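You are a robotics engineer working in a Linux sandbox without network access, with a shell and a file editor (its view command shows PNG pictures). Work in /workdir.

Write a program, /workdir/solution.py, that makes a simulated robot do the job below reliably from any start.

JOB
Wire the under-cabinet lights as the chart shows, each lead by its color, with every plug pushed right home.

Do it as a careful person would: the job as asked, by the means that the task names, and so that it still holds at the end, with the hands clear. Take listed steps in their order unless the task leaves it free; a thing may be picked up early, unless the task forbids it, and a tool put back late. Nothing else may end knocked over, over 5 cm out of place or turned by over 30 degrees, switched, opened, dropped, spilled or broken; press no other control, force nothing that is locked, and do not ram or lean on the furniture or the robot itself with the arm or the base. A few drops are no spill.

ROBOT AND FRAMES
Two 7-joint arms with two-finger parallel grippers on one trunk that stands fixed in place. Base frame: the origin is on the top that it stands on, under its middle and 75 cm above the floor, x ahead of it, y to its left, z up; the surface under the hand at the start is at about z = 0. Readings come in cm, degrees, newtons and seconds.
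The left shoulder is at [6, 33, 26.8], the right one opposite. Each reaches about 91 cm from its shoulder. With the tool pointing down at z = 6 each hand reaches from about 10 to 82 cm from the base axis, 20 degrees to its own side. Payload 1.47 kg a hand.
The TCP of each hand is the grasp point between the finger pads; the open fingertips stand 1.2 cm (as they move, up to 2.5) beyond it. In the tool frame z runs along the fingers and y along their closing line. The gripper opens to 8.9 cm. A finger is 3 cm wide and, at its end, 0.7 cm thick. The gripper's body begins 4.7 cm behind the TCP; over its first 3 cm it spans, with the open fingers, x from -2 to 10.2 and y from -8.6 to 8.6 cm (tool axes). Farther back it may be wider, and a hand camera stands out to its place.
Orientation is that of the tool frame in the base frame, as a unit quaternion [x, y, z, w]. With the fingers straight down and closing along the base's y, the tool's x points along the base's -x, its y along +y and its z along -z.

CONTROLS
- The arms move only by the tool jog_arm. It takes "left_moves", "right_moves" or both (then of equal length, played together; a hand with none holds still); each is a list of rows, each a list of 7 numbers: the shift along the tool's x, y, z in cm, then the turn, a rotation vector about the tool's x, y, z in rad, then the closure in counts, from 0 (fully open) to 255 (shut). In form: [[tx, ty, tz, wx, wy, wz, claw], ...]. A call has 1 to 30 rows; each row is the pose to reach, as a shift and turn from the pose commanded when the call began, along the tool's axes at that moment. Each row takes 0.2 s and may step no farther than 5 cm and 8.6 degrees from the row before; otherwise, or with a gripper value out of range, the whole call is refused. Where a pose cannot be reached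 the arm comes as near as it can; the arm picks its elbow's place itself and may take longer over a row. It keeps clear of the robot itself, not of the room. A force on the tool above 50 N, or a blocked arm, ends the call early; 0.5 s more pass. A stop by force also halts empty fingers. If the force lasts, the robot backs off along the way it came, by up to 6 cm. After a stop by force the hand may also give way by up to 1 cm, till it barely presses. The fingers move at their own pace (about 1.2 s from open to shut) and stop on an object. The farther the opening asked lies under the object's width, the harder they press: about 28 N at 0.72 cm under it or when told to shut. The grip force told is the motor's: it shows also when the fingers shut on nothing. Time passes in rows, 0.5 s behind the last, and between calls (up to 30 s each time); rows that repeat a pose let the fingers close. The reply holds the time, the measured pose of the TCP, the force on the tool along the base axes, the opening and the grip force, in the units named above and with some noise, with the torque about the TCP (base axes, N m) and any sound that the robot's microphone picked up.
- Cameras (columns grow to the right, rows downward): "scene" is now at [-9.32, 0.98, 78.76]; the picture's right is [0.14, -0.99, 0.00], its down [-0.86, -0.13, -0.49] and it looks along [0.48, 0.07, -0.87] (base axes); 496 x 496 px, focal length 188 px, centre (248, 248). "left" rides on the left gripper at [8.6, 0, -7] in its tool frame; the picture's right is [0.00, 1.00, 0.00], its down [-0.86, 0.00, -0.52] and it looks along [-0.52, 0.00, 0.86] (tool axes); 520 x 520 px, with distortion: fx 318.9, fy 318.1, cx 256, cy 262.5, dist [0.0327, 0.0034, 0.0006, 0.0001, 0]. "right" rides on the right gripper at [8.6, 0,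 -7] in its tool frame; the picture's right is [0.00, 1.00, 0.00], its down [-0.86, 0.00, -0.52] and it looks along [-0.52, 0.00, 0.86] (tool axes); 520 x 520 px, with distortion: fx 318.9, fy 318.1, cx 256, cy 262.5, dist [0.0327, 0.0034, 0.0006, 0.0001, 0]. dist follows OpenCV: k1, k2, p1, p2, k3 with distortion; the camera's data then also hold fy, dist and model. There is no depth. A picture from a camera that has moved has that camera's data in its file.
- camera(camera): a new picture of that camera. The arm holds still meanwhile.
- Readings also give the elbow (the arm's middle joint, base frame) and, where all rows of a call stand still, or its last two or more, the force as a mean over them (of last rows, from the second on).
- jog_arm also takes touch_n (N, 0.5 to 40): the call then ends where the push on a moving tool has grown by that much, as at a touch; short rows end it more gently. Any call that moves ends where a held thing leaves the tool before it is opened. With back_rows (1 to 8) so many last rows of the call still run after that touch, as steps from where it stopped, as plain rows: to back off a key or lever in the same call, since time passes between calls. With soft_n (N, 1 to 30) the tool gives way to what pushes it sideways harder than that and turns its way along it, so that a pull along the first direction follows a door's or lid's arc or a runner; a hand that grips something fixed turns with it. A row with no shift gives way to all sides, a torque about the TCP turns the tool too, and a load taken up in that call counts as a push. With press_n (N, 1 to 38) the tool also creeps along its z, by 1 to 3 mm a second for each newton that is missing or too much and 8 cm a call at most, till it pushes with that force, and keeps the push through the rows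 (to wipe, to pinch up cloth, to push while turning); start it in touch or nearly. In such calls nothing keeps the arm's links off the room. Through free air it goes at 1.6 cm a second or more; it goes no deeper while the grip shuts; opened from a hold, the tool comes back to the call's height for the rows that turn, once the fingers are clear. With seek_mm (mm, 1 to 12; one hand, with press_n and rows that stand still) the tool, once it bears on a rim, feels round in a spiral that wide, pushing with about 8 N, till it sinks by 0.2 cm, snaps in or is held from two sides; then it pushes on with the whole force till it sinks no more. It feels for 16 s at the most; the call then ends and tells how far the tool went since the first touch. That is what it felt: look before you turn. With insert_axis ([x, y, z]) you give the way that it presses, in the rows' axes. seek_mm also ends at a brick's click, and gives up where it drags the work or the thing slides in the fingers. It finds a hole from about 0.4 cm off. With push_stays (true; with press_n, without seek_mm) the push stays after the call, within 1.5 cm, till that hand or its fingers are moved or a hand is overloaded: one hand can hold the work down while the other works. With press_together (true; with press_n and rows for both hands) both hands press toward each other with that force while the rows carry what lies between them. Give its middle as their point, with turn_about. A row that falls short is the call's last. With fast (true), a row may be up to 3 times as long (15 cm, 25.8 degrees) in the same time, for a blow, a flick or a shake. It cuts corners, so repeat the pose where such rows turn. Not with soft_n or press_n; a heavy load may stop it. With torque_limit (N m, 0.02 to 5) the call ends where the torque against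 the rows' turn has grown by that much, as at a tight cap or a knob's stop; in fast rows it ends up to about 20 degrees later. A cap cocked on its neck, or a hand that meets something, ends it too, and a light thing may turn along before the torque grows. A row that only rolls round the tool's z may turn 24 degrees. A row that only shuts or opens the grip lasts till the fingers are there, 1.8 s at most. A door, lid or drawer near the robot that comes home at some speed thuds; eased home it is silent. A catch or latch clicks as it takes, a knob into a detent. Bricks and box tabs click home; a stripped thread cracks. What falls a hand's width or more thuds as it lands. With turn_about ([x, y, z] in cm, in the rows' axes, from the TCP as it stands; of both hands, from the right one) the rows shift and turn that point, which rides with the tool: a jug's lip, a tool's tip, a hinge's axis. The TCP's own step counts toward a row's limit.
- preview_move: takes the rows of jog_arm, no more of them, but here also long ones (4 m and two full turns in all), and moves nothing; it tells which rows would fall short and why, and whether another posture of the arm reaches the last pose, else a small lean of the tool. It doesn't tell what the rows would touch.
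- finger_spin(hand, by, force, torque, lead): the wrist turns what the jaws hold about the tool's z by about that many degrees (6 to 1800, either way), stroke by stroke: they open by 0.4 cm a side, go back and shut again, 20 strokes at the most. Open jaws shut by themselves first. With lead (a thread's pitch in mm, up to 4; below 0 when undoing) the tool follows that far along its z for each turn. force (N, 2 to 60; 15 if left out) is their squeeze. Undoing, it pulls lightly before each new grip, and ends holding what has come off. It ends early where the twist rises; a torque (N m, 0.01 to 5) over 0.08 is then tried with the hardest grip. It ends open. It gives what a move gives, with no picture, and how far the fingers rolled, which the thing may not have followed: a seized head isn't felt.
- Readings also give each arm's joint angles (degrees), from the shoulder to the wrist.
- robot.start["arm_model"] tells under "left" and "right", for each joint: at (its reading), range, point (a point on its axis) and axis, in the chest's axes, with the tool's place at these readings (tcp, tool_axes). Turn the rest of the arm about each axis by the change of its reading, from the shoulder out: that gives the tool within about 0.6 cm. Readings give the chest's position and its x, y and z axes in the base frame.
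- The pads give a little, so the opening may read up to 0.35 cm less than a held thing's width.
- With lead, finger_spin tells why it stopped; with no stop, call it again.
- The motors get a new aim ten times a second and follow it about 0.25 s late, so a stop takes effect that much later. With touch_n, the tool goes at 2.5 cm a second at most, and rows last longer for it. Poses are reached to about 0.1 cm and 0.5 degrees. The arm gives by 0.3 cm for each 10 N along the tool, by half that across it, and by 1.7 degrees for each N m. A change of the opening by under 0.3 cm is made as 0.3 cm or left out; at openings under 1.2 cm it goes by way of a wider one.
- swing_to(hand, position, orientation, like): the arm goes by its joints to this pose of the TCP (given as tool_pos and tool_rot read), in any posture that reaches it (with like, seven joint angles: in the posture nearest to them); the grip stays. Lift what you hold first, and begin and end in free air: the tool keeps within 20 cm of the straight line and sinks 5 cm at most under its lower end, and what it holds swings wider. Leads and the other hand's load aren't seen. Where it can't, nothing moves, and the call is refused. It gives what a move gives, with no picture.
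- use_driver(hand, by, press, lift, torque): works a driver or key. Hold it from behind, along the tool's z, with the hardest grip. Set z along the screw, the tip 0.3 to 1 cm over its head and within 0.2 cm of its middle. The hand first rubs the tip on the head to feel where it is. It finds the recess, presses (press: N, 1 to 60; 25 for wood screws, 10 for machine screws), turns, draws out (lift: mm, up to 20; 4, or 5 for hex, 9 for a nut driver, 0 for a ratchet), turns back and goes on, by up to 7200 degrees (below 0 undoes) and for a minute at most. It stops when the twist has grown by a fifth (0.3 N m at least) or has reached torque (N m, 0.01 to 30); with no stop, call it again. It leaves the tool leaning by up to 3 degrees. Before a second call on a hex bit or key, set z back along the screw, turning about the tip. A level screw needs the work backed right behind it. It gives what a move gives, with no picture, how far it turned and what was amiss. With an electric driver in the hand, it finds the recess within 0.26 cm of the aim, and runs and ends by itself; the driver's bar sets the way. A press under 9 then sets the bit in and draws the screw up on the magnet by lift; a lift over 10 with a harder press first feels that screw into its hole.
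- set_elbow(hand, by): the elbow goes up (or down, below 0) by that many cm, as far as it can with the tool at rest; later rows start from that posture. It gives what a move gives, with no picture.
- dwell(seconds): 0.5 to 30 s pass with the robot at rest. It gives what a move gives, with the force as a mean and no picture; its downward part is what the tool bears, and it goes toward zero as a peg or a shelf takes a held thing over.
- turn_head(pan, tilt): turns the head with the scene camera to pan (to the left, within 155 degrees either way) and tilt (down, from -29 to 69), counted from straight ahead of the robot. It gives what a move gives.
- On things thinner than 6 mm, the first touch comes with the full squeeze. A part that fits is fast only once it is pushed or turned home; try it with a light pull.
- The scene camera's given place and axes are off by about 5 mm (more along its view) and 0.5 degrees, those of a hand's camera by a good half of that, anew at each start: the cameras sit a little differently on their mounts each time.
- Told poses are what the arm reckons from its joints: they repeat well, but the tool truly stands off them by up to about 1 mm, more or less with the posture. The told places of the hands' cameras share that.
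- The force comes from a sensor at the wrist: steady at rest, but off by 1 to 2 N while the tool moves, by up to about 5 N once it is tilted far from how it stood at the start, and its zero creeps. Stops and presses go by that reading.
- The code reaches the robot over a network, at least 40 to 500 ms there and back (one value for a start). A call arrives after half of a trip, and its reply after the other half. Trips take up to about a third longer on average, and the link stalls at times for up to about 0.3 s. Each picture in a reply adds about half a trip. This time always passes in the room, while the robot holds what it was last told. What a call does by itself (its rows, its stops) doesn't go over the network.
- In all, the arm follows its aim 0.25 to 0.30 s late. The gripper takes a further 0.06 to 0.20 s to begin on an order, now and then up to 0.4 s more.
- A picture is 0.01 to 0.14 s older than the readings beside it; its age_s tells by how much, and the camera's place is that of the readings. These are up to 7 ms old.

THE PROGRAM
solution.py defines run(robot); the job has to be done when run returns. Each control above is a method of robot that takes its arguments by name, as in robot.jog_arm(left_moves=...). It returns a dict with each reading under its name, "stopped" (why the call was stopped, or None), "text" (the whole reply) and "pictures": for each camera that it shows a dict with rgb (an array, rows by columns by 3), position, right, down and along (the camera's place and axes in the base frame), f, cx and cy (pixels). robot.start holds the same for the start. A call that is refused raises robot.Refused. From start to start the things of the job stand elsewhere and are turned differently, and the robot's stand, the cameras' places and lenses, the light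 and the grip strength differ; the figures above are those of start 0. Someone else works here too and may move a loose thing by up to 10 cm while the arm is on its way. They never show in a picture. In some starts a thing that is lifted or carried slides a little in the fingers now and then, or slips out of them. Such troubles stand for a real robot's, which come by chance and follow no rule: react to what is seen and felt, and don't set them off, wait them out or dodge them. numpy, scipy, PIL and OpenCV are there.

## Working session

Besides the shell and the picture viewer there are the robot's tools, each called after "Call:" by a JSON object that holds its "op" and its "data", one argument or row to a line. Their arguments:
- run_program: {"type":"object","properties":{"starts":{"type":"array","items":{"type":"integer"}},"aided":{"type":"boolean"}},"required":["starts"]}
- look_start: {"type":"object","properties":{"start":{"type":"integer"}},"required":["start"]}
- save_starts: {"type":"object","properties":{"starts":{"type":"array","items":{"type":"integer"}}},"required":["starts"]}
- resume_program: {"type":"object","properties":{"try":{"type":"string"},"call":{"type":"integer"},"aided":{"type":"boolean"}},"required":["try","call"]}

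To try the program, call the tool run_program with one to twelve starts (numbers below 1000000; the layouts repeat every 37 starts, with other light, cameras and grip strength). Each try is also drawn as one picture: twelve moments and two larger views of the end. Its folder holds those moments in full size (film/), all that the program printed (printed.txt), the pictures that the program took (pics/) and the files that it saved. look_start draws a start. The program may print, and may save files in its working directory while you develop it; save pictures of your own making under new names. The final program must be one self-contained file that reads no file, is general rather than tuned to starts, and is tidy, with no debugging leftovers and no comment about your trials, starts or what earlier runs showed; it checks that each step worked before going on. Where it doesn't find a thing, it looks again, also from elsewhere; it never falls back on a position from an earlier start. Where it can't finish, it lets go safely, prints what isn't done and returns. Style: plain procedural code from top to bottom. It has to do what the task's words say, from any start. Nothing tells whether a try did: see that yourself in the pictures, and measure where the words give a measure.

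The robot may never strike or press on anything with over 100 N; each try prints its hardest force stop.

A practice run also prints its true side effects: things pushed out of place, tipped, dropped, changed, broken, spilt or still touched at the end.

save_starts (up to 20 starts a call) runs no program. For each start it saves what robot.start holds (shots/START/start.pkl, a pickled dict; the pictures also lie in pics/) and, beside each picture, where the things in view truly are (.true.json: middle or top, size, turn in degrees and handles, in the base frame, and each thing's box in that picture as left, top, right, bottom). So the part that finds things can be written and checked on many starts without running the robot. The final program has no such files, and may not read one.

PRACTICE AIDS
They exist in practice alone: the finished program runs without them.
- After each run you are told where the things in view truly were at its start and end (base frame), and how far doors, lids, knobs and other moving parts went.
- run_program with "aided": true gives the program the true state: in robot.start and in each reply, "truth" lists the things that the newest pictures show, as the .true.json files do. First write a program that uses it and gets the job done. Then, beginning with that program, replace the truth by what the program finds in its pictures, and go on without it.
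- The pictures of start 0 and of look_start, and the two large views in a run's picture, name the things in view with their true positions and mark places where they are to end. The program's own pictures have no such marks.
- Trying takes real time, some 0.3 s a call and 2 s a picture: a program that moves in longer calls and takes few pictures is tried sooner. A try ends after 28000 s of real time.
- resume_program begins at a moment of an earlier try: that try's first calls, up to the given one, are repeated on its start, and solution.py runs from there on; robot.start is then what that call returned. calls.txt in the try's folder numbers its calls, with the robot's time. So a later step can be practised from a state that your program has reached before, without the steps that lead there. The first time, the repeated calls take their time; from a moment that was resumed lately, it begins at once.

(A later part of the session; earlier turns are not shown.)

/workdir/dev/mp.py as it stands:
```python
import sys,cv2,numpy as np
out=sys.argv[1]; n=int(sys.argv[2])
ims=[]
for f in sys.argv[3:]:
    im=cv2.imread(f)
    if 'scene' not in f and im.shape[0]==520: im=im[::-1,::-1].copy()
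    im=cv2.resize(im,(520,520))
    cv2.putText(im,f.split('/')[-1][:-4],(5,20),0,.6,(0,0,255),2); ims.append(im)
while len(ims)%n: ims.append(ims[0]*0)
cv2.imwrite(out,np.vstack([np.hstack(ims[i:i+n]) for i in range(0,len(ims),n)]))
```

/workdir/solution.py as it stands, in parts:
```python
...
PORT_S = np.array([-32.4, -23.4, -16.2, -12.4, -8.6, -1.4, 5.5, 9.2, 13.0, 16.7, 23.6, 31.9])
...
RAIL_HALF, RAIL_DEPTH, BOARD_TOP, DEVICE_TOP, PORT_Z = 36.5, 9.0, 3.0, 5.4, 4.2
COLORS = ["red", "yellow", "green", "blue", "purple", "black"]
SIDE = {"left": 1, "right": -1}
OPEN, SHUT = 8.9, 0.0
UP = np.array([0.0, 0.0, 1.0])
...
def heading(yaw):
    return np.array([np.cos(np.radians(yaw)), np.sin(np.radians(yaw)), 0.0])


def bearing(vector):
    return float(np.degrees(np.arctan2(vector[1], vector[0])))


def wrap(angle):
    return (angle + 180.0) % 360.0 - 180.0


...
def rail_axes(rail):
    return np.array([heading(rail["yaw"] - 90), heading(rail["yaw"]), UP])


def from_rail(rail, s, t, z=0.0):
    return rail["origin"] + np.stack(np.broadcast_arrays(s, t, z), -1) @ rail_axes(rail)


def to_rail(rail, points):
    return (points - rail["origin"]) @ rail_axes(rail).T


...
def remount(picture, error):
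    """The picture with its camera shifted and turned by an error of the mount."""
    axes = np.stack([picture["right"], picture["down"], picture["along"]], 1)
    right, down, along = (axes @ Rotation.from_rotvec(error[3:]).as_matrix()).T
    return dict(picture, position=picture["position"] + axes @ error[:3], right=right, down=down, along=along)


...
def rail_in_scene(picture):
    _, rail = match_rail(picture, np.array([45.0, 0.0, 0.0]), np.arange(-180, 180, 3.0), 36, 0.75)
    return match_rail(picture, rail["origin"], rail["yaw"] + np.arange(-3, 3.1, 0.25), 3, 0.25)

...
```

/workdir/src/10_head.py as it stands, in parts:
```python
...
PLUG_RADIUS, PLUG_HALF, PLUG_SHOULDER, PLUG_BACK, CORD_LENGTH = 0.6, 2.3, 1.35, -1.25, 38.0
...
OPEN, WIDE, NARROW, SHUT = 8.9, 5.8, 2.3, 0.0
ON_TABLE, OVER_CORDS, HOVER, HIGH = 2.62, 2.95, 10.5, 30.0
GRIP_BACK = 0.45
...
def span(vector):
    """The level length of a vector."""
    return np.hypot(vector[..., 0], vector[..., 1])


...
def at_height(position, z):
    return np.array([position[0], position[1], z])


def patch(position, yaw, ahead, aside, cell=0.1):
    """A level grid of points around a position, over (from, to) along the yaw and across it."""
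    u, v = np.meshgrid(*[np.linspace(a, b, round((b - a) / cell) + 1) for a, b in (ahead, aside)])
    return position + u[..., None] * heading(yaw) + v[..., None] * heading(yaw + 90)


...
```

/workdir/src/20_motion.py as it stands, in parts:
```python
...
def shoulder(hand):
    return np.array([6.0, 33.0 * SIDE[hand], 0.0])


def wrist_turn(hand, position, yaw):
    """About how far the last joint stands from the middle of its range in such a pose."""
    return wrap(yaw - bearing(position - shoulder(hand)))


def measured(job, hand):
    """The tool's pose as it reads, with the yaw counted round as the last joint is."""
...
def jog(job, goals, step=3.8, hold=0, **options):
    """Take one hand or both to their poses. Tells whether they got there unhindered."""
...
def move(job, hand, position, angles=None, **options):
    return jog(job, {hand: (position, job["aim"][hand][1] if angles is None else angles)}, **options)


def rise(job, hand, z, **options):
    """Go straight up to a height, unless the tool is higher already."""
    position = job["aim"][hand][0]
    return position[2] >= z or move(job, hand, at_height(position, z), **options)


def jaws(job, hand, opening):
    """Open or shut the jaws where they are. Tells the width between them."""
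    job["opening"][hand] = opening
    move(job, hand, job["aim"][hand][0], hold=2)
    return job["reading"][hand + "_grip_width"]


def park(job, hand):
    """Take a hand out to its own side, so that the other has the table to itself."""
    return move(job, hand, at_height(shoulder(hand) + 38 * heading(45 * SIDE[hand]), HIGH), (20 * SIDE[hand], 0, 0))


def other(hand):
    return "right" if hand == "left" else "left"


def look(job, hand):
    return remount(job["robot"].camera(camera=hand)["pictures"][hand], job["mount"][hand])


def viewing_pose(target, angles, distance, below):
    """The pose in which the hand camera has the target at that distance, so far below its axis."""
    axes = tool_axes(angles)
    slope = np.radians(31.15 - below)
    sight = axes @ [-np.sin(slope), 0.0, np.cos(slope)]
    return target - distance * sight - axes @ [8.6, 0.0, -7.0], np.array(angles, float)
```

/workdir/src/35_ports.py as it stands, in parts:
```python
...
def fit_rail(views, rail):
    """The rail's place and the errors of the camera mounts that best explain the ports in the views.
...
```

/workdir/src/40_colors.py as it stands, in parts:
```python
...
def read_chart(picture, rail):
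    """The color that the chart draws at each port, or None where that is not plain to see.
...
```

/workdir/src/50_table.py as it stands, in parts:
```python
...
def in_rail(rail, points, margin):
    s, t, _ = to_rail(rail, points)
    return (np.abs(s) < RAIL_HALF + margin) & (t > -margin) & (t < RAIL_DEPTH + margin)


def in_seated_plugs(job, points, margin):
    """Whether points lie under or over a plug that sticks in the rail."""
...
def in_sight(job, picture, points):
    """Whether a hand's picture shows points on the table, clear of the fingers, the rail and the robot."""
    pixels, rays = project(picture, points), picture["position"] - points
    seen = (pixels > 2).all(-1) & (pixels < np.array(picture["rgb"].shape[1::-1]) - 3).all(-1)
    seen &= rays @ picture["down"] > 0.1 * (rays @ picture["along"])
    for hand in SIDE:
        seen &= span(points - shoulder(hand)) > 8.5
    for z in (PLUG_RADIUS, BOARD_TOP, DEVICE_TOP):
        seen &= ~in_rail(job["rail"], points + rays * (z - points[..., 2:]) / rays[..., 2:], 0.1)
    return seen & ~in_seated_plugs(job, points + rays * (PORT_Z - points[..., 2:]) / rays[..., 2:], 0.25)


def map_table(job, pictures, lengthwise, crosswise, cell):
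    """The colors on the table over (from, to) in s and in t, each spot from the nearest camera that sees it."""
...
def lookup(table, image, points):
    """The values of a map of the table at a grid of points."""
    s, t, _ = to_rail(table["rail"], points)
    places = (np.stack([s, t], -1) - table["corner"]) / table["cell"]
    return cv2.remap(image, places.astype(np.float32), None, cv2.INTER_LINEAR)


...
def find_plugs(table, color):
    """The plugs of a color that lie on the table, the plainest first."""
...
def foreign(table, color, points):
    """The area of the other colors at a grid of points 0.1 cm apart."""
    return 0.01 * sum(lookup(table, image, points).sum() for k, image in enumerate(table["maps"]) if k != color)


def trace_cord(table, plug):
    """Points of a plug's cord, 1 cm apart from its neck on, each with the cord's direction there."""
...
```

```bash
cd /workdir && python - <<'E'
s=open('src/20_motion.py').read()
s=s.replace('''    return remount(job["robot"].camera(camera=hand)["pictures"][hand], job["mount"][hand])
''','''    """A picture of a hand's camera, with the slope below its axis at which the fingers begin."""
    picture = remount(job["robot"].camera(camera=hand)["pictures"][hand], job["mount"][hand])
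    return dict(picture, fingers=0.16 if job["opening"][hand] == OPEN else 0.09)
''')
open('src/20_motion.py','w').write(s)
s=open('src/50_table.py').read()
s=s.replace('''rays @ picture["down"] > 0.1 * (rays''','''rays @ picture["down"] > picture["fingers"] * (rays''')
open('src/50_table.py','w').write(s)
E
cat > src/60_plan.py <<'E'


# ---------------------------------------------------------------- choosing the next step

def reaches(hand, position, yaw):
    """Whether a hand can stand upright at such places, clear of both arms' feet."""
    radius = span(position - shoulder(hand))
    good = (radius > 25) & (radius < 70) & (np.abs(wrist_turn(hand, position, yaw)) < 160)
    for foot in (shoulder("left"), shoulder("right"), np.zeros(3)):
        good &= (span(position - foot) > 18) & (span(position + 9 * heading(yaw) - foot) > 16)
    return good


def port_place(job, port, back=0.0):
    """The middle of a plug that is so far short of home in a port."""
    return from_rail(job["rail"], PORT_S[port], -PLUG_SHOULDER - back, PORT_Z)


def serves(job, hand, port):
    return reaches(hand, port_place(job, port), job["rail"]["yaw"])


def has_room(job, plugs, position, yaw, opening):
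    """Whether the fingers can come down there past the rail, the plugs in it and the plugs on the table."""
    half = opening / 2
    if in_rail(job["rail"], patch(position, yaw, (-1.55, 1.55), (-half - 2.6, half + 2.6), 0.3), 0.15).any():
        return False
    if in_seated_plugs(job, patch(position, yaw, (-1.55, 1.55), (-half - 2.2, half + 2.2), 0.3), 0.5).any():
        return False
    for plug in plugs:
        axis = plug["position"] + np.linspace(-1.8, 1.8, 7)[:, None] * heading(plug["yaw"]) - position
        ahead, aside = np.abs(axis @ heading(yaw)), np.abs(axis @ heading(yaw + 90))
        if ((ahead < 2.25) & (aside < half + 1.9)).any():
            return False
    return True


def side_grip(job, table, plugs, plug):
    """The grip on a plug's flanks, or None where something is in the way or lies across it."""
    position, yaw, color = plug["position"] - GRIP_BACK * heading(plug["yaw"]), plug["yaw"], plug["color"]
    if not has_room(job, [p for p in plugs if p is not plug], position, yaw, NARROW):
        return None
    if foreign(table, color, patch(plug["position"], yaw, (-2.0, 1.1), (-0.3, 0.3))) > 0.1:
        return None
    cords = sum(lookup(table, image, patch(position, yaw, (-1.6, 1.6), aside)).sum()
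                for image in table["maps"] for aside in ((-2.2, -0.8), (0.8, 2.2)))
    return {"kind": "side", "plug": plug, "position": position, "yaw": yaw, "opening": NARROW, "slack": 0.0,
            "height": OVER_CORDS if 0.01 * cords > 0.15 else ON_TABLE, "widths": (1.05, 1.4)}


def end_grip(job, plugs, plug):
    """The grip on both ends of a plug that lies along the rail, or None."""
    s, t, _ = to_rail(job["rail"], plug["position"])
    position, yaw = from_rail(job["rail"], s, min(t, -1.8), PLUG_RADIUS), job["rail"]["yaw"]
    if abs(np.sin(np.radians(plug["yaw"] - yaw))) < 0.8:
        return None
    if not has_room(job, [p for p in plugs if p is not plug], position, yaw, WIDE):
        return None
    return {"kind": "ends", "plug": plug, "position": position, "yaw": yaw, "opening": WIDE, "slack": 0.0,
            "height": ON_TABLE, "widths": (0.9, 5.2)}


def cord_grips(job, table, plugs, plug):
    """Grips on a plug's cord, wherever that lies by itself."""
    grips = []
    for length, (position, yaw) in enumerate(trace_cord(table, plug), 1):
        crowded = foreign(table, plug["color"], patch(position, yaw, (-1.8, 1.8), (-1.9, 1.9))) > 0.15
        if length >= 3 and not crowded and has_room(job, plugs, position, yaw, NARROW):
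            grips += [{"kind": "cord", "plug": plug, "position": position, "yaw": yaw + turn, "opening": NARROW,
                       "slack": length + PLUG_HALF, "height": ON_TABLE, "widths": (0.1, 0.7)} for turn in (0, 180)]
    return grips


def better_place(job, table, plugs, hand, grip):
    """Where to take a grip so that its plug comes to lie in the open, as (cost, place)."""
    plug, rail = grip["plug"], job["rail"]
    places = from_rail(rail, *np.meshgrid(np.arange(-44.0, 44.0), np.arange(-30.0, -6.0)), PLUG_RADIUS)
    behind = plug["position"] - places
    yaws = bearing(behind) if grip["slack"] else np.full(places.shape[:2], plug["yaw"])
    spots = places + np.minimum(grip["slack"], span(behind))[..., None] * heading(yaws)
    rest = sum(image for color, image in enumerate(table["maps"]) if color != plug["color"])
    cost = 0.03 * span(behind) + 12 * lookup(table, cv2.blur(rest, (55, 55)), spots)
    cost += 0.4 * np.clip(to_rail(rail, spots)[1] + 10, 0, None) + 0.6 * np.clip(5 - span(spots - plug["position"]), 0, None)
    for neighbour in plugs:
        if neighbour is not plug:
            cost += 0.6 * np.clip(6.5 - span(spots - neighbour["position"]), 0, None)
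    usable = np.zeros(cost.shape, bool)
    for port in job["ports"][plug["color"]]:
        if port in job["filled"]:
            cost[span(places - port_place(job, port)) > CORD_LENGTH - grip["slack"] - 2] = np.inf
            continue
        for taker in SIDE:
            if serves(job, taker, port):
                usable |= np.all([reaches(taker, spots + shift, yaws) for shift in 2 * heading(np.arange(0, 360, 90))], 0)
    cost[~usable] += 4
    cost[~reaches(hand, places, grip["yaw"])] = np.inf
    return cost.min(), places[np.unravel_index(cost.argmin(), cost.shape)]


def plugging_steps(job, plugs, grip):
    """The ways to put a plug into a port straight from where it lies, each with its cost."""
    plug, rail = grip["plug"], job["rail"]
    mates = [p for p in plugs if p["color"] == plug["color"] and p is not plug]
    ports = [port for port in job["ports"][plug["color"]] if port not in job["filled"]]
    steps = []
    for hand in SIDE:
        for port in ports:
            if not reaches(hand, grip["position"], grip["yaw"]) or not serves(job, hand, port):
                continue
            place = port_place(job, port)
            turn = wrist_turn(hand, place, rail["yaw"]) - wrist_turn(hand, grip["position"], grip["yaw"])
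            cost = 0.003 * abs(turn) + 0.01 * span(place - shoulder(hand)) + 0.5 * (grip["height"] == OVER_CORDS)
            if len(ports) == 2:
                cost += 4
                for mate in mates:
                    trailing = mate["position"] - place
                    landing = place + trailing * min(1.0, (CORD_LENGTH + 2) / span(trailing))
                    cost += 0.15 * max(to_rail(rail, landing)[1] + 9, 0) + 0.03 * abs(span(trailing) - CORD_LENGTH)
            steps.append(dict(grip, hand=hand, port=port, cost=cost))
    return steps


def shifting_steps(job, table, plugs, plug, grips):
    """The ways to bring a plug out into the open, each with its cost."""
    steps = []
    for hand in SIDE:
        for grip in [g for g in grips if reaches(hand, g["position"], g["yaw"])][:8]:
            cost, place = better_place(job, table, plugs, hand, grip)
            cost += 0.1 * grip["slack"] + 0.003 * abs(wrist_turn(hand, grip["position"], grip["yaw"]))
            steps.append(dict(grip, hand=hand, place=place, cost=cost + 0.01 * span(grip["position"] - shoulder(hand))))
    return [step for step in steps if np.isfinite(step["cost"])]


def setbacks(job, step):
    """How often much the same step has been tried before."""
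    return sum(tried["kind"] == step["kind"] and tried["hand"] == step["hand"]
               and tried["plug"]["color"] == step["plug"]["color"] and ("port" in tried) == ("port" in step)
               and span(tried["position"] - step["position"]) < 2.0 for tried in job["tried"])


def choose_step(job, table, plugs):
    """First clear the strip under the ports, then finish a lead that is begun, then begin another."""
    steps = []
    for plug in plugs:
        side = side_grip(job, table, plugs, plug)
        direct = [step for step in (plugging_steps(job, plugs, side) if side else []) if setbacks(job, step) < 2]
        cornered = not side and in_rail(job["rail"], plug["position"], 5.0)
        begun = any(port in job["filled"] for port in job["ports"][plug["color"]])
        steps += direct
        if not direct:
            grips = [side] if side else [end_grip(job, plugs, plug)] if cornered else []
            grips = [grip for grip in grips if grip] + cord_grips(job, table, plugs, plug)
            steps += [dict(step, cost=step["cost"] + (-4 if cornered else 0 if begun else 8))
                      for step in shifting_steps(job, table, plugs, plug, grips)]
    return min(steps, key=lambda step: step["cost"] + 3 * setbacks(job, step), default=None)
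E
cat > src/70_act.py <<'E'


# ---------------------------------------------------------------- handling a plug

def look_closer(job, step):
    """Hover over a step's grip and work it out anew from a close picture; None if it is no longer there."""
    hand, plug = step["hand"], step["plug"]
    job["opening"][hand] = step["opening"]
    over = step["position"] - (2.0 * heading(step["yaw"]) if step["kind"] == "cord" else 0.0)
    if not (move(job, hand, at_height(over, HOVER + 8), (step["yaw"], 0, 0)) and move(job, hand, at_height(over, HOVER), hold=2)):
        return None
    s, t, _ = to_rail(job["rail"], step["position"])
    table = map_table(job, [look(job, hand)], (s - 7, s + 7), (t - 7, t + 7), 0.05)
    if step["kind"] == "cord":
        across = patch(step["position"], step["yaw"], (-1.2, 1.2), (-0.9, 0.9))
        weights = lookup(table, table["maps"][plug["color"]], across)
        if 0.01 * weights.sum() < 0.5:
            return None
        return dict(step, position=(across * weights[..., None]).sum((0, 1)) / weights.sum())
    plugs = [p for color in range(len(COLORS)) for p in find_plugs(table, color)]
    for seen in plugs:
        if seen["color"] == plug["color"] and span(seen["position"] - plug["position"]) < 1.5:
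            if abs(wrap(seen["yaw"] - plug["yaw"])) < 25:
                return side_grip(job, table, plugs, seen) if step["kind"] == "side" else end_grip(job, plugs, seen)
    return None


def holds(job, hand, grip):
    return grip["widths"][0] < job["reading"][hand + "_grip_width"] < grip["widths"][1]


def take(job, hand, grip):
    """Come down on a grip by touch and shut the jaws. Tells whether they hold what they should."""
    position, angles = grip["position"], (grip["yaw"], 0, 0)
    if not (move(job, hand, at_height(position, 9.0), angles) and move(job, hand, at_height(position, 4.5), step=1.5, touch_n=6)):
        return False
    if not move(job, hand, at_height(position, grip["height"]), step=0.3, touch_n=3.5):
        z = job["aim"][hand][0][2]
        if z > OVER_CORDS + 0.15:
            return False
        move(job, hand, at_height(position, min(z + 0.1, OVER_CORDS + 0.05)), angles)
    jaws(job, hand, SHUT)
    grip["height"] = job["reading"][hand + "_tool_pos"][2]
    return holds(job, hand, grip)


def let_go(job, hand, opening):
    """Open the jaws a little and draw the fingers straight up."""
    if job["opening"][hand] == SHUT:
        jaws(job, hand, opening)
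    rise(job, hand, HOVER + 1)


def set_down(job, hand, grip):
    """Lower what is held till it lies on the table, and let go."""
    if holds(job, hand, grip):
        move(job, hand, at_height(job["aim"][hand][0], grip["height"] + 0.1), step=0.6, touch_n=4)
    let_go(job, hand, grip["opening"])


def shift(job, step, grip):
    """Take what is gripped to a better place, low over the table."""
    hand = step["hand"]
    z = grip["height"] + 1.6
    if rise(job, hand, z, touch_n=12) and holds(job, hand, grip):
        move(job, hand, at_height(step["place"], z), touch_n=12)
    set_down(job, hand, grip)


def push_home(job, hand, home):
    """Push the held plug in till it bottoms. Tells whether it clicked, or stands as deep as it should."""
    reached = move(job, hand, home - 0.3 * heading(job["rail"]["yaw"]), step=0.3, touch_n=5)
    heard = job["reading"]["text"]
    if not holds(job, hand, {"widths": (1.05, 1.4)}):
        return False
    a = job['aim'][hand][0]; print('   touch', reached, ((a - home) @ rail_axes(job['rail']).T).round(2), job['reading'][hand + '_wrist_force'])
    move(job, hand, job["aim"][hand][0], hold=9, press_n=22, seek_mm=5, insert_axis=[1, 0, 0])
    heard += job["reading"]["text"]
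    a = job['aim'][hand][0]; print('   seek', ((a - home) @ rail_axes(job['rail']).T).round(2), job['reading'][hand + '_wrist_force'], job['reading'][hand + '_grip_width'], job['reading']['stopped'], [l for l in heard.split('\n') if 'heard' in l or 'seek' in l or 'sank' in l])
    return "snap" in heard


def plug_in(job, step, grip):
    """Carry the gripped plug to its port and push it home; if that fails, lay it down in front."""
    hand, port, angles = step["hand"], step["port"], (job["rail"]["yaw"], 0, 0)
    offset = (grip["height"] - PLUG_RADIUS + 0.05) * UP - GRIP_BACK * heading(angles[0])
    home, before = port_place(job, port) + offset, port_place(job, port, 2.2) + offset
    carried = (rise(job, hand, HOVER + 1, touch_n=12) and holds(job, hand, grip)
               and move(job, hand, at_height(before, HOVER + 1), angles, touch_n=12)
               and move(job, hand, before, step=1.0, touch_n=8) and holds(job, hand, grip))
    if carried and push_home(job, hand, home):
        job["filled"].add(port)
        let_go(job, hand, NARROW)
        return
    print('   FAILED', carried, job['reading']['stopped'], job['reading'][hand + '_grip_width'])
    if carried:
        move(job, hand, before, angles, step=0.5)
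        rise(job, hand, HOVER + 1)
        move(job, hand, at_height(port_place(job, port, 11.0), HOVER + 1), touch_n=12)
    set_down(job, hand, grip)


def do_step(job, step):
    hand = step["hand"]
    job["tried"].append(step)
    park(job, other(hand))
    grip = look_closer(job, step)
    if grip is None:
        print('   not found closer', job['reading']['stopped'])
    elif not take(job, hand, grip):
        print('   not taken', job['reading']['stopped'], job['reading'][hand + '_grip_width'], job['reading'][hand + '_tool_pos'])
        let_go(job, hand, step["opening"])
    elif "port" in step:
        plug_in(job, step, grip)
    else:
        shift(job, step, grip)
E
cat > src/80_main.py <<'E'


# ---------------------------------------------------------------- the job

def study_rail(job):
    """Each hand in turn looks at the ports from several sides, and at the chart."""
    rail, views, charts = job["rail"], [], []
    facing = rail["yaw"] + 180
    for hand in SIDE:
        park(job, other(hand))
        s = min(range(-24, 25), key=lambda s: abs(span(from_rail(rail, s, -8.0) - shoulder(hand)) - 46))
        poses = [viewing_pose(from_rail(rail, s + ds * SIDE[hand], 0.0, PORT_Z), (facing + turn * SIDE[hand], pitch, 0), distance, below)
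                 for ds, turn, pitch, distance, below in [(-10, 15, -35, 19, 10), (0, 45, -30, 20, 10), (0, 0, 0, 17, -5),
                                                          (0, -20, -30, 20, 10), (8, 0, -20, 26, 10)]]
        for pose in poses:
            if abs(wrist_turn(hand, pose[0], pose[1][0])) < 168 and move(job, hand, *pose, hold=2):
                views.append((hand, look(job, hand)))
        move(job, hand, *viewing_pose(from_rail(rail, 0.0, 20.0, 16.0), (facing, -15, 0), 36, 5), hold=1)
        charts.append((hand, look(job, hand)))
    park(job, hand)
    job["rail"], job["mount"], agreed = fit_rail(views, rail)
    print(job["rail"], job["mount"], agreed, len(views))
    readings = [read_chart(remount(picture, job["mount"][hand]), job["rail"]) for hand, picture in charts]
    print(readings)
    wiring = readings[0] or readings[1]
    job["ports"] = [[port for port, shown in enumerate(wiring) if shown == color] for color in range(len(COLORS))]


def survey(job):
    """Look at the whole table with both hands: its colors, and the plugs that lie on it."""
    rail = job["rail"]
    job["opening"] = {hand: OPEN for hand in SIDE}
    for hand in SIDE:
        rise(job, hand, HIGH)
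    jog(job, {hand: (from_rail(rail, -22.0 * SIDE[hand], -9.0, HIGH + 2), (rail["yaw"], 0, 0)) for hand in SIDE}, hold=2)
    pictures = [look(job, hand) for hand in SIDE]
    table = map_table(job, pictures, (-55, 55), (-40, 6), 0.1)
    plugs = [plug for color, ports in enumerate(job["ports"])
             for plug in find_plugs(table, color)[:len(set(ports) - job["filled"])]]
    return table, plugs


def run(robot):
    job = {"robot": robot, "reading": robot.start, "opening": {hand: OPEN for hand in SIDE},
           "mount": {hand: np.zeros(6) for hand in SIDE}, "filled": set(), "tried": []}
    job["aim"] = {hand: measured(job, hand) for hand in SIDE}
    _, job["rail"] = rail_in_scene(robot.start["pictures"]["scene"])
    study_rail(job)
    for _ in range(30):
        table, plugs = survey(job)
        step = choose_step(job, table, plugs)
        if step is None:
            break
        print(round(job['reading']['clock']), len(plugs), COLORS[step['plug']['color']], step['kind'], step['hand'], step['position'][:2].round(1), round(step['yaw']), step.get('port', step.get('place')), round(step['cost'], 1))
        do_step(job, step)
    print("filled", sorted(job["filled"]))
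E
cat src/*.py > solution.py; python -c "import solution"
```

```text
(no output)
```

Call:
{"op": "run_program", "data": {
  "starts": [3],
  "aided": true
}}

```text
start 3: the program ran to its end; ended at 942 s after 447 calls; force stops 0; side effects: none; picture: runs/009_start3/film.png
truly, at the start (base frame, cm): black lead middle [19.9, 7.1, 0.2]; black plug middle [18.6, 28.1, 0.6], turned 4.0 degrees; black plug middle [21.2, -14.0, 0.6], turned -176.0 degrees; yellow lead middle [22.3, -10.7, 0.2]; yellow plug middle [22.9, 10.4, 0.6], turned -1.0 degrees; yellow plug middle [21.8, -31.7, 0.6], turned 179.0 degrees; red lead middle [29.1, -3.8, 0.2]; red plug middle [30.8, 17.2, 0.6], turned -5.0 degrees; red plug middle [27.3, -24.8, 0.6], turned 175.0 degrees; green lead middle [31.5, -10.9, 0.2]; green plug middle [31.8, 10.1, 0.6], turned -3.0 degrees; green plug middle [32.1, -32.0, 0.6], turned -177.0 degrees; blue lead middle [37.9, 0.1, 0.2]; blue plug middle [40.8, 20.9, 0.6], turned -8.0 degrees; blue plug middle [35.3, -20.8, 0.6], turned 172.0 degrees; purple lead middle [39.0, -8.2, 0.2]
truly, at the end (base frame, cm): black lead middle [19.5, 6.6, 0.2]; black plug middle [18.8, 27.7, 0.6], turned 3.0 degrees; black plug middle [21.5, -14.3, 0.6], turned -163.0 degrees; yellow lead middle [31.0, 21.6, 3.1]; yellow plug middle [41.1, 12.3, 4.2], turned -90.0 degrees; yellow plug middle [41.2, 28.5, 4.3], turned -90.0 degrees; red lead middle [30.7, -2.1, 2.0]; red plug middle [41.2, 4.7, 4.2], turned -90.0 degrees; red plug middle [41.2, -9.4, 4.3], turned -90.0 degrees; green lead middle [32.6, -12.5, 2.7]; green plug middle [41.2, -2.5, 4.2], turned -90.0 degrees; green plug middle [41.2, -13.1, 4.2], turned -91.0 degrees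; blue lead middle [34.4, -17.5, 3.4]; blue plug middle [41.2, -27.5, 4.2], turned 90.0 degrees; blue plug middle [41.2, -16.9, 4.2], turned 88.0 degrees; purple lead middle [30.6, -27.5, 2.2]
.1  -0.03] [-2.8, 0.7, -0.6] 1.24 stopped in row 10 (right hand): it sank and bears again, or is held from two sides; the commanded pose is now the measured one ['heard: snap', 'stopped in row 10 (right hand): it sank and bears again, or is held from two sides; the commanded pose is now the measured one']
612 4 blue side right [ 36.3 -22.5] 5 8 0.9
   not found closer None
627 4 blue side left [ 36.3 -22.5] 5 8 1.1
   not found closer None
643 4 yellow cord right [ 23.2 -10.3] 85 [33.53324539 -3.94666743  0.6       ] 2.0
   not taken None 0.0 [22.83, -10.26, 2.89]
668 4 yellow side left [ 22.1 -20.1] -90 0 0.9
   touch False [-0.05 -0.91 -0.09] [-0.6, -0.4, 1.0]
   seek [-0.05  0.17 -0.02] [-0.8, -0.5, 0.5] 1.24 stopped in row 10 (left hand): it sank and bears again, or is held from two sides; the commanded pose is now the measured one ['heard: snap', 'stopped in row 10 (left hand): it sank and bears again, or is held from two sides; the commanded pose is now the measured one']
725 3 blue side right [ 35.9 -22.5] 6 8 0.9
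   not found closer None
740 3 blue side left [ 35.9 -22.5] 6 8 1.1
   not found closer None
754 3 blue side right [ 35.9 -22.6] 6 [ 30.5965619  -25.95520873   0.6       ] 0.6
   not found closer None
768 3 blue side left [ 35.9 -22.6] 7 [ 30.5965619  -25.95520873   0.6       ] 1.0
   not found closer None
784 3 blue side right [ 35.9 -22.5] 7 [ 30.5965619  -25.95520873   0.6       ] 0.6
   not found closer None
797 3 blue cord left [ 24.6 -22.2] 321 [ 19.57358777 -17.98689389   0.6       ] 3.4
828 3 blue cord left [ 23.6 -19.9] 337 [ 14.57073101 -17.00128533   0.6       ] 1.9
859 3 blue side left [ 22.9 -22.1] -33 8 0.7
   touch True [ 0.  -0.3  0. ] [-4.5, 1.3, 0.6]
   seek [-0.03  0.15  0.01] [-1.2, -0.3, 0.7] 1.24 stopped in row 10 (left hand): it sank and bears again, or is held from two sides; the commanded pose is now the measured one ['heard: snap', 'stopped in row 10 (left hand): it sank and bears again, or is held from two sides; the commanded pose is now the measured one']
902 3 green side right [ 31.3 -24.6] -53 7 0.5
   touch False [-0.04 -0.77 -0.09] [-1.7, 0.9, -2.3]
   seek [-0.07  0.07 -0.04] [-2.2, 0.4, -0.2] 1.21 stopped in row 10 (right hand): it sank and bears again, or is held from two sides; the commanded pose is now the measured one ['heard: snap', 'stopped in row 10 (right hand): it sank and bears again, or is held from two sides; the commanded pose is now the measured one']
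filled [0, 2, 4, 5, 6, 7, 8, 9, 10, 11]
```

```bash
cd /workdir; cut -c1-130 runs/009_start3/printed.txt | head -70; ls runs/009_start3/pics | grep png | tr '\n' ' '
```

```text
{'origin': array([42.53320813, -3.92077031,  0.        ]), 'yaw': np.float64(0.16486645449919535)} {'left': array([-0.06020529, -0
       -0.00600761]), 'right': array([-0.05257709, -0.03984303, -0.1582493 ,  0.00363839,  0.00019689,
       -0.00228571])} {'left': 30, 'right': 29} 10
[[1, 5, 1, 5, 0, 2, 0, 2, 3, 4, 3, 4], [1, 5, 1, 5, 0, 2, 0, 2, 3, 4, 3, 4]]
61 12 blue ends left [40.7 21. ] 0 [32.45268069 24.05033919  0.6       ] -3.3
   not found closer None
75 12 purple ends left [40.7 12.8] 0 [32.45268069 24.05033919  0.6       ] -3.1
   not found closer None
89 12 blue ends right [40.7 21. ] 0 [32.45268069 24.05033919  0.6       ] -2.9
   not found closer None
105 12 purple ends right [40.7 12.8] 0 [32.45268069 24.05033919  0.6       ] -2.8
   not found closer None
121 12 blue cord left [38.2  3. ] 256 [15.55058466 -9.99843685  0.6       ] -0.3
160 12 purple ends left [40.7 12.8] 0 [32.45268069 24.05033919  0.6       ] -3.1
   not found closer None
173 12 purple cord left [38.5 -8.1] 265 [ 23.59659087 -25.97535094   0.6       ] 0.1
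212 12 purple side right [ 37.8 -39.4] -18 11 4.6
   touch False [-0.03 -0.8  -0.05] [-1.6, 0.6, 0.9]
   seek [-0.03  0.12  0.01] [-2.2, 0.3, 0.6] 1.21 stopped in row 10 (right hand): it sank and bears again, or is held from two sid
252 11 purple side right [30.6 -6.7] 63 9 1.0
   touch False [ 0.   -0.89 -0.02] [-1.8, 0.9, 0.5]
   seek [-0.03  0.05  0.  ] [-1.4, 0.4, -0.3] 1.24 stopped in row 10 (right hand): it sank and bears again, or is held from two si
298 10 red side left [30.7 16.5] 77 4 4.8
   touch False [-0.04 -0.83 -0.06] [0.1, 0.2, 0.7]
   seek [-0.02  0.24  0.  ] [0.0, -1.1, -0.8] 1.24 stopped in row 10 (left hand): it sank and bears again, or is held from two sid
341 9 red cord right [ 26.6 -16.3] 98 [35.53899203 -5.94090424  0.6       ] 1.7
   not taken None 0.0 [26.36, -16.35, 2.72]
368 8 green side right [29.5  9. ] 75 5 4.8
   touch False [-0.02 -1.06 -0.06] [-1.4, 0.4, 0.1]
   seek [-0.06 -0.12  0.01] [-1.1, 0.5, -0.5] 1.24 stopped in row 10 (right hand): it sank and bears again, or is held from two si
412 8 red cord left [ 25.2 -19.6] 291 [ 34.55338346 -10.94376099   0.6       ] 1.7
446 8 red side right [ 36.1 -16.8] -55 6 0.6
   touch False [-0.04 -0.97 -0.03] [-0.3, 1.0, 0.4]
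   seek [-0.06  0.11  0.02] [-0.4, 0.5, -0.3] 1.21 stopped in row 10 (right hand): it sank and bears again, or is held from two si
488 7 black side left [ 21.6 -13.4] -81 3 5.3
   not taken None 0.23 [21.48, -13.68, 3.7]
513 7 yellow side left [23.1  9.9] 90 2 5.1
   touch False [ 0.02 -0.87  0.08] [-1.1, 0.1, -0.9]
   seek [-0.03  0.29  0.16] [-1.3, -0.8, -0.7] 1.24 stopped in row 10 (left hand): it sank and bears again, or is held from two si
558 5 blue side right [32.5  2.1] 40 10 6.3
   touch False [-0.02 -1.06 -0.05] [-1.5, 1.2, -2.2]
   seek [-0.07 -0.1  -0.03] [-2.8, 0.7, -0.6] 1.24 stopped in row 10 (right hand): it sank and bears again, or is held from two si
612 4 blue side right [ 36.3 -22.5] 5 8 0.9
   not found closer None
627 4 blue side left [ 36.3 -22.5] 5 8 1.1
   not found closer None
643 4 yellow cord right [ 23.2 -10.3] 85 [33.53324539 -3.94666743  0.6       ] 2.0
   not taken None 0.0 [22.83, -10.26, 2.89]
668 4 yellow side left [ 22.1 -20.1] -90 0 0.9
   touch False [-0.05 -0.91 -0.09] [-0.6, -0.4, 1.0]
   seek [-0.05  0.17 -0.02] [-0.8, -0.5, 0.5] 1.24 stopped in row 10 (left hand): it sank and bears again, or is held from two sid
725 3 blue side right [ 35.9 -22.5] 6 8 0.9
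   not found closer None
740 3 blue side left [ 35.9 -22.5] 6 8 1.1
   not found closer None
754 3 blue side right [ 35.9 -22.6] 6 [ 30.5965619  -25.95520873   0.6       ] 0.6
   not found closer None
768 3 blue side left [ 35.9 -22.6] 7 [ 30.5965619  -25.95520873   0.6       ] 1.0
   not found closer None
784 3 blue side right [ 35.9 -22.5] 7 [ 30.5965619  -25.95520873   0.6       ] 0.6
   not found closer None
797 3 blue cord left [ 24.6 -22.2] 321 [ 19.57358777 -17.98689389   0.6       ] 3.4
828 3 blue cord left [ 23.6 -19.9] 337 [ 14.57073101 -17.00128533   0.6       ] 1.9
859 3 blue side left [ 22.9 -22.1] -33 8 0.7
   touch True [ 0.  -0.3  0. ] [-4.5, 1.3, 0.6]
   seek [-0.03  0.15  0.01] [-1.2, -0.3, 0.7] 1.24 stopped in row 10 (left hand): it sank and bears again, or is held from two sid
902 3 green side right [ 31.3 -24.6] -53 7 0.5
   touch False [-0.04 -0.77 -0.09] [-1.7, 0.9, -2.3]
   seek [-0.07  0.07 -0.04] [-2.2, 0.4, -0.2] 1.21 stopped in row 10 (right hand): it sank and bears again, or is held from two si
filled [0, 2, 4, 5, 6, 7, 8, 9, 10, 11]
000_left.png 000_right.png 000_scene.png 005_left.png 007_left.png 010_left.png 012_left.png 014_left.png 017_left.png 024_right.png 026_right.png 029_right.png 031_right.png 033_right.png 036_right.png 042_left.png 043_right.png 048_left.png 052_left.png 053_right.png 058_left.png 062_left.png 063_right.png 068_right.png 072_left.png 073_right.png 078_right.png 082_left.png 083_right.png 088_left.png 102_left.png 103_right.png 107_left.png 111_left.png 112_right.png 117_left.png 131_left.png 132_right.png 137_right.png 153_left.png 154_right.png 159_right.png 175_left.png 176_right.png 181_left.png 196_left.png 197_right.png 202_right.png 212_left.png 213_right.png 217_right.png 233_left.png 234_right.png 238_left.png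 252_left.png 253_right.png 258_right.png 274_left.png 275_right.png 279_left.png 289_left.png 290_right.png 294_left.png 309_left.png 310_right.png 315_right.png 331_left.png 332_right.png 336_right.png 340_left.png 341_right.png 345_left.png 348_left.png 349_right.png 353_right.png 364_left.png 365_right.png 369_left.png 384_left.png 385_right.png 389_right.png 392_left.png 393_right.png 398_left.png 401_left.png 402_right.png 406_right.png 409_left.png 410_right.png 414_left.png 417_left.png 418_right.png 423_right.png 426_left.png 427_right.png 431_left.png 443_left.png 444_right.png 449_left.png 461_left.png 462_right.png 466_left.png 481_left.png 482_right.png 486_right.png 
```

View /workdir/runs/009_start3/film.png

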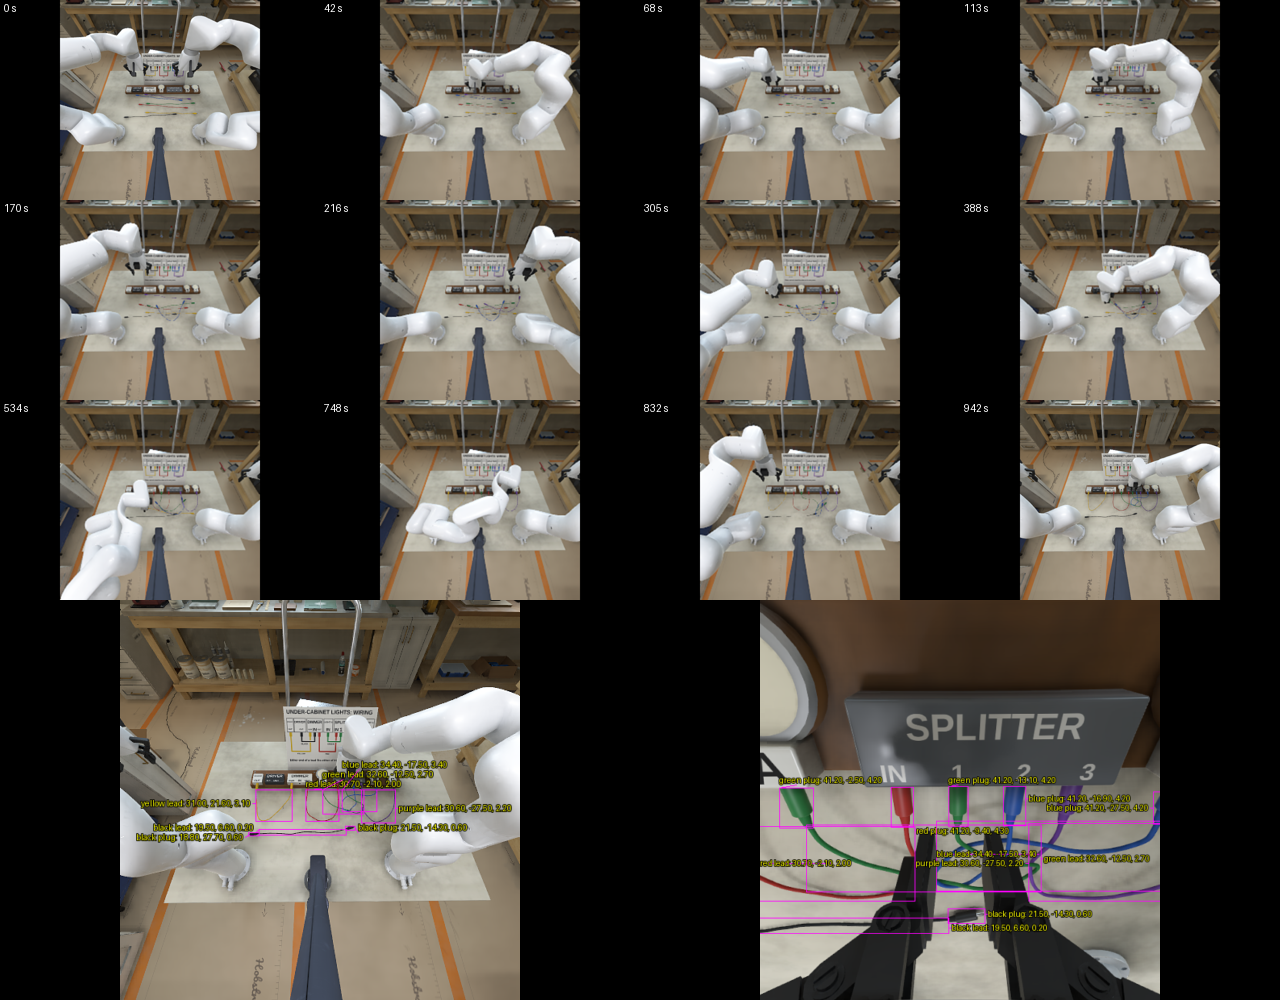

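```bash
cd /workdir && head -c 900 runs/009_start3/calls.txt; P=runs/009_start3/pics; python dev/mp.py dev/m1.png 4 $P/{042_left,043_right,048_left,202_right,289_left,290_right,294_left,336_right,353_right,461_left,462_right,466_left}.png
```

```text
1 3.8 s jog_arm
2 6.9 s jog_arm
3 9.2 s jog_arm
4 9.3 s camera
5 11.5 s jog_arm
6 11.6 s camera
7 14.7 s jog_arm
8 14.9 s camera
9 17.4 s jog_arm
10 17.5 s camera
11 19.5 s jog_arm
12 19.6 s camera
13 22.0 s jog_arm
14 22.1 s camera
15 25.6 s jog_arm
16 29.1 s jog_arm
17 32.6 s jog_arm
18 36.3 s jog_arm
19 36.4 s camera
20 38.5 s jog_arm
21 38.7 s camera
22 41.8 s jog_arm
23 41.9 s camera
24 44.5 s jog_arm
25 44.6 s camera
26 46.6 s jog_arm
27 46.7 s camera
28 49.0 s jog_arm
29 49.2 s camera
30 52.5 s jog_arm
31 55.8 s jog_arm
32 61.1 s jog_arm
33 61.2 s camera
34 61.4 s camera
35 65.9 s jog_arm
36 67.6 s jog_arm
37 69.3 s jog_arm
38 69.4 s camera
39 71.5 s jog_arm
40 75.2 s jog_arm
41 75.3 s camera
42 75.5 s camera
43 80.0 s jog_arm
44 81.7 s jog_arm
45 83.4 s jog_arm
46 83.5 s camera
47 85.5 s jog_arm
48 89.2 s jog_arm
49 89.3 s camera
50 89.5 s camera
51 93.9 s jog_arm
52 97.4 s jog_a
```

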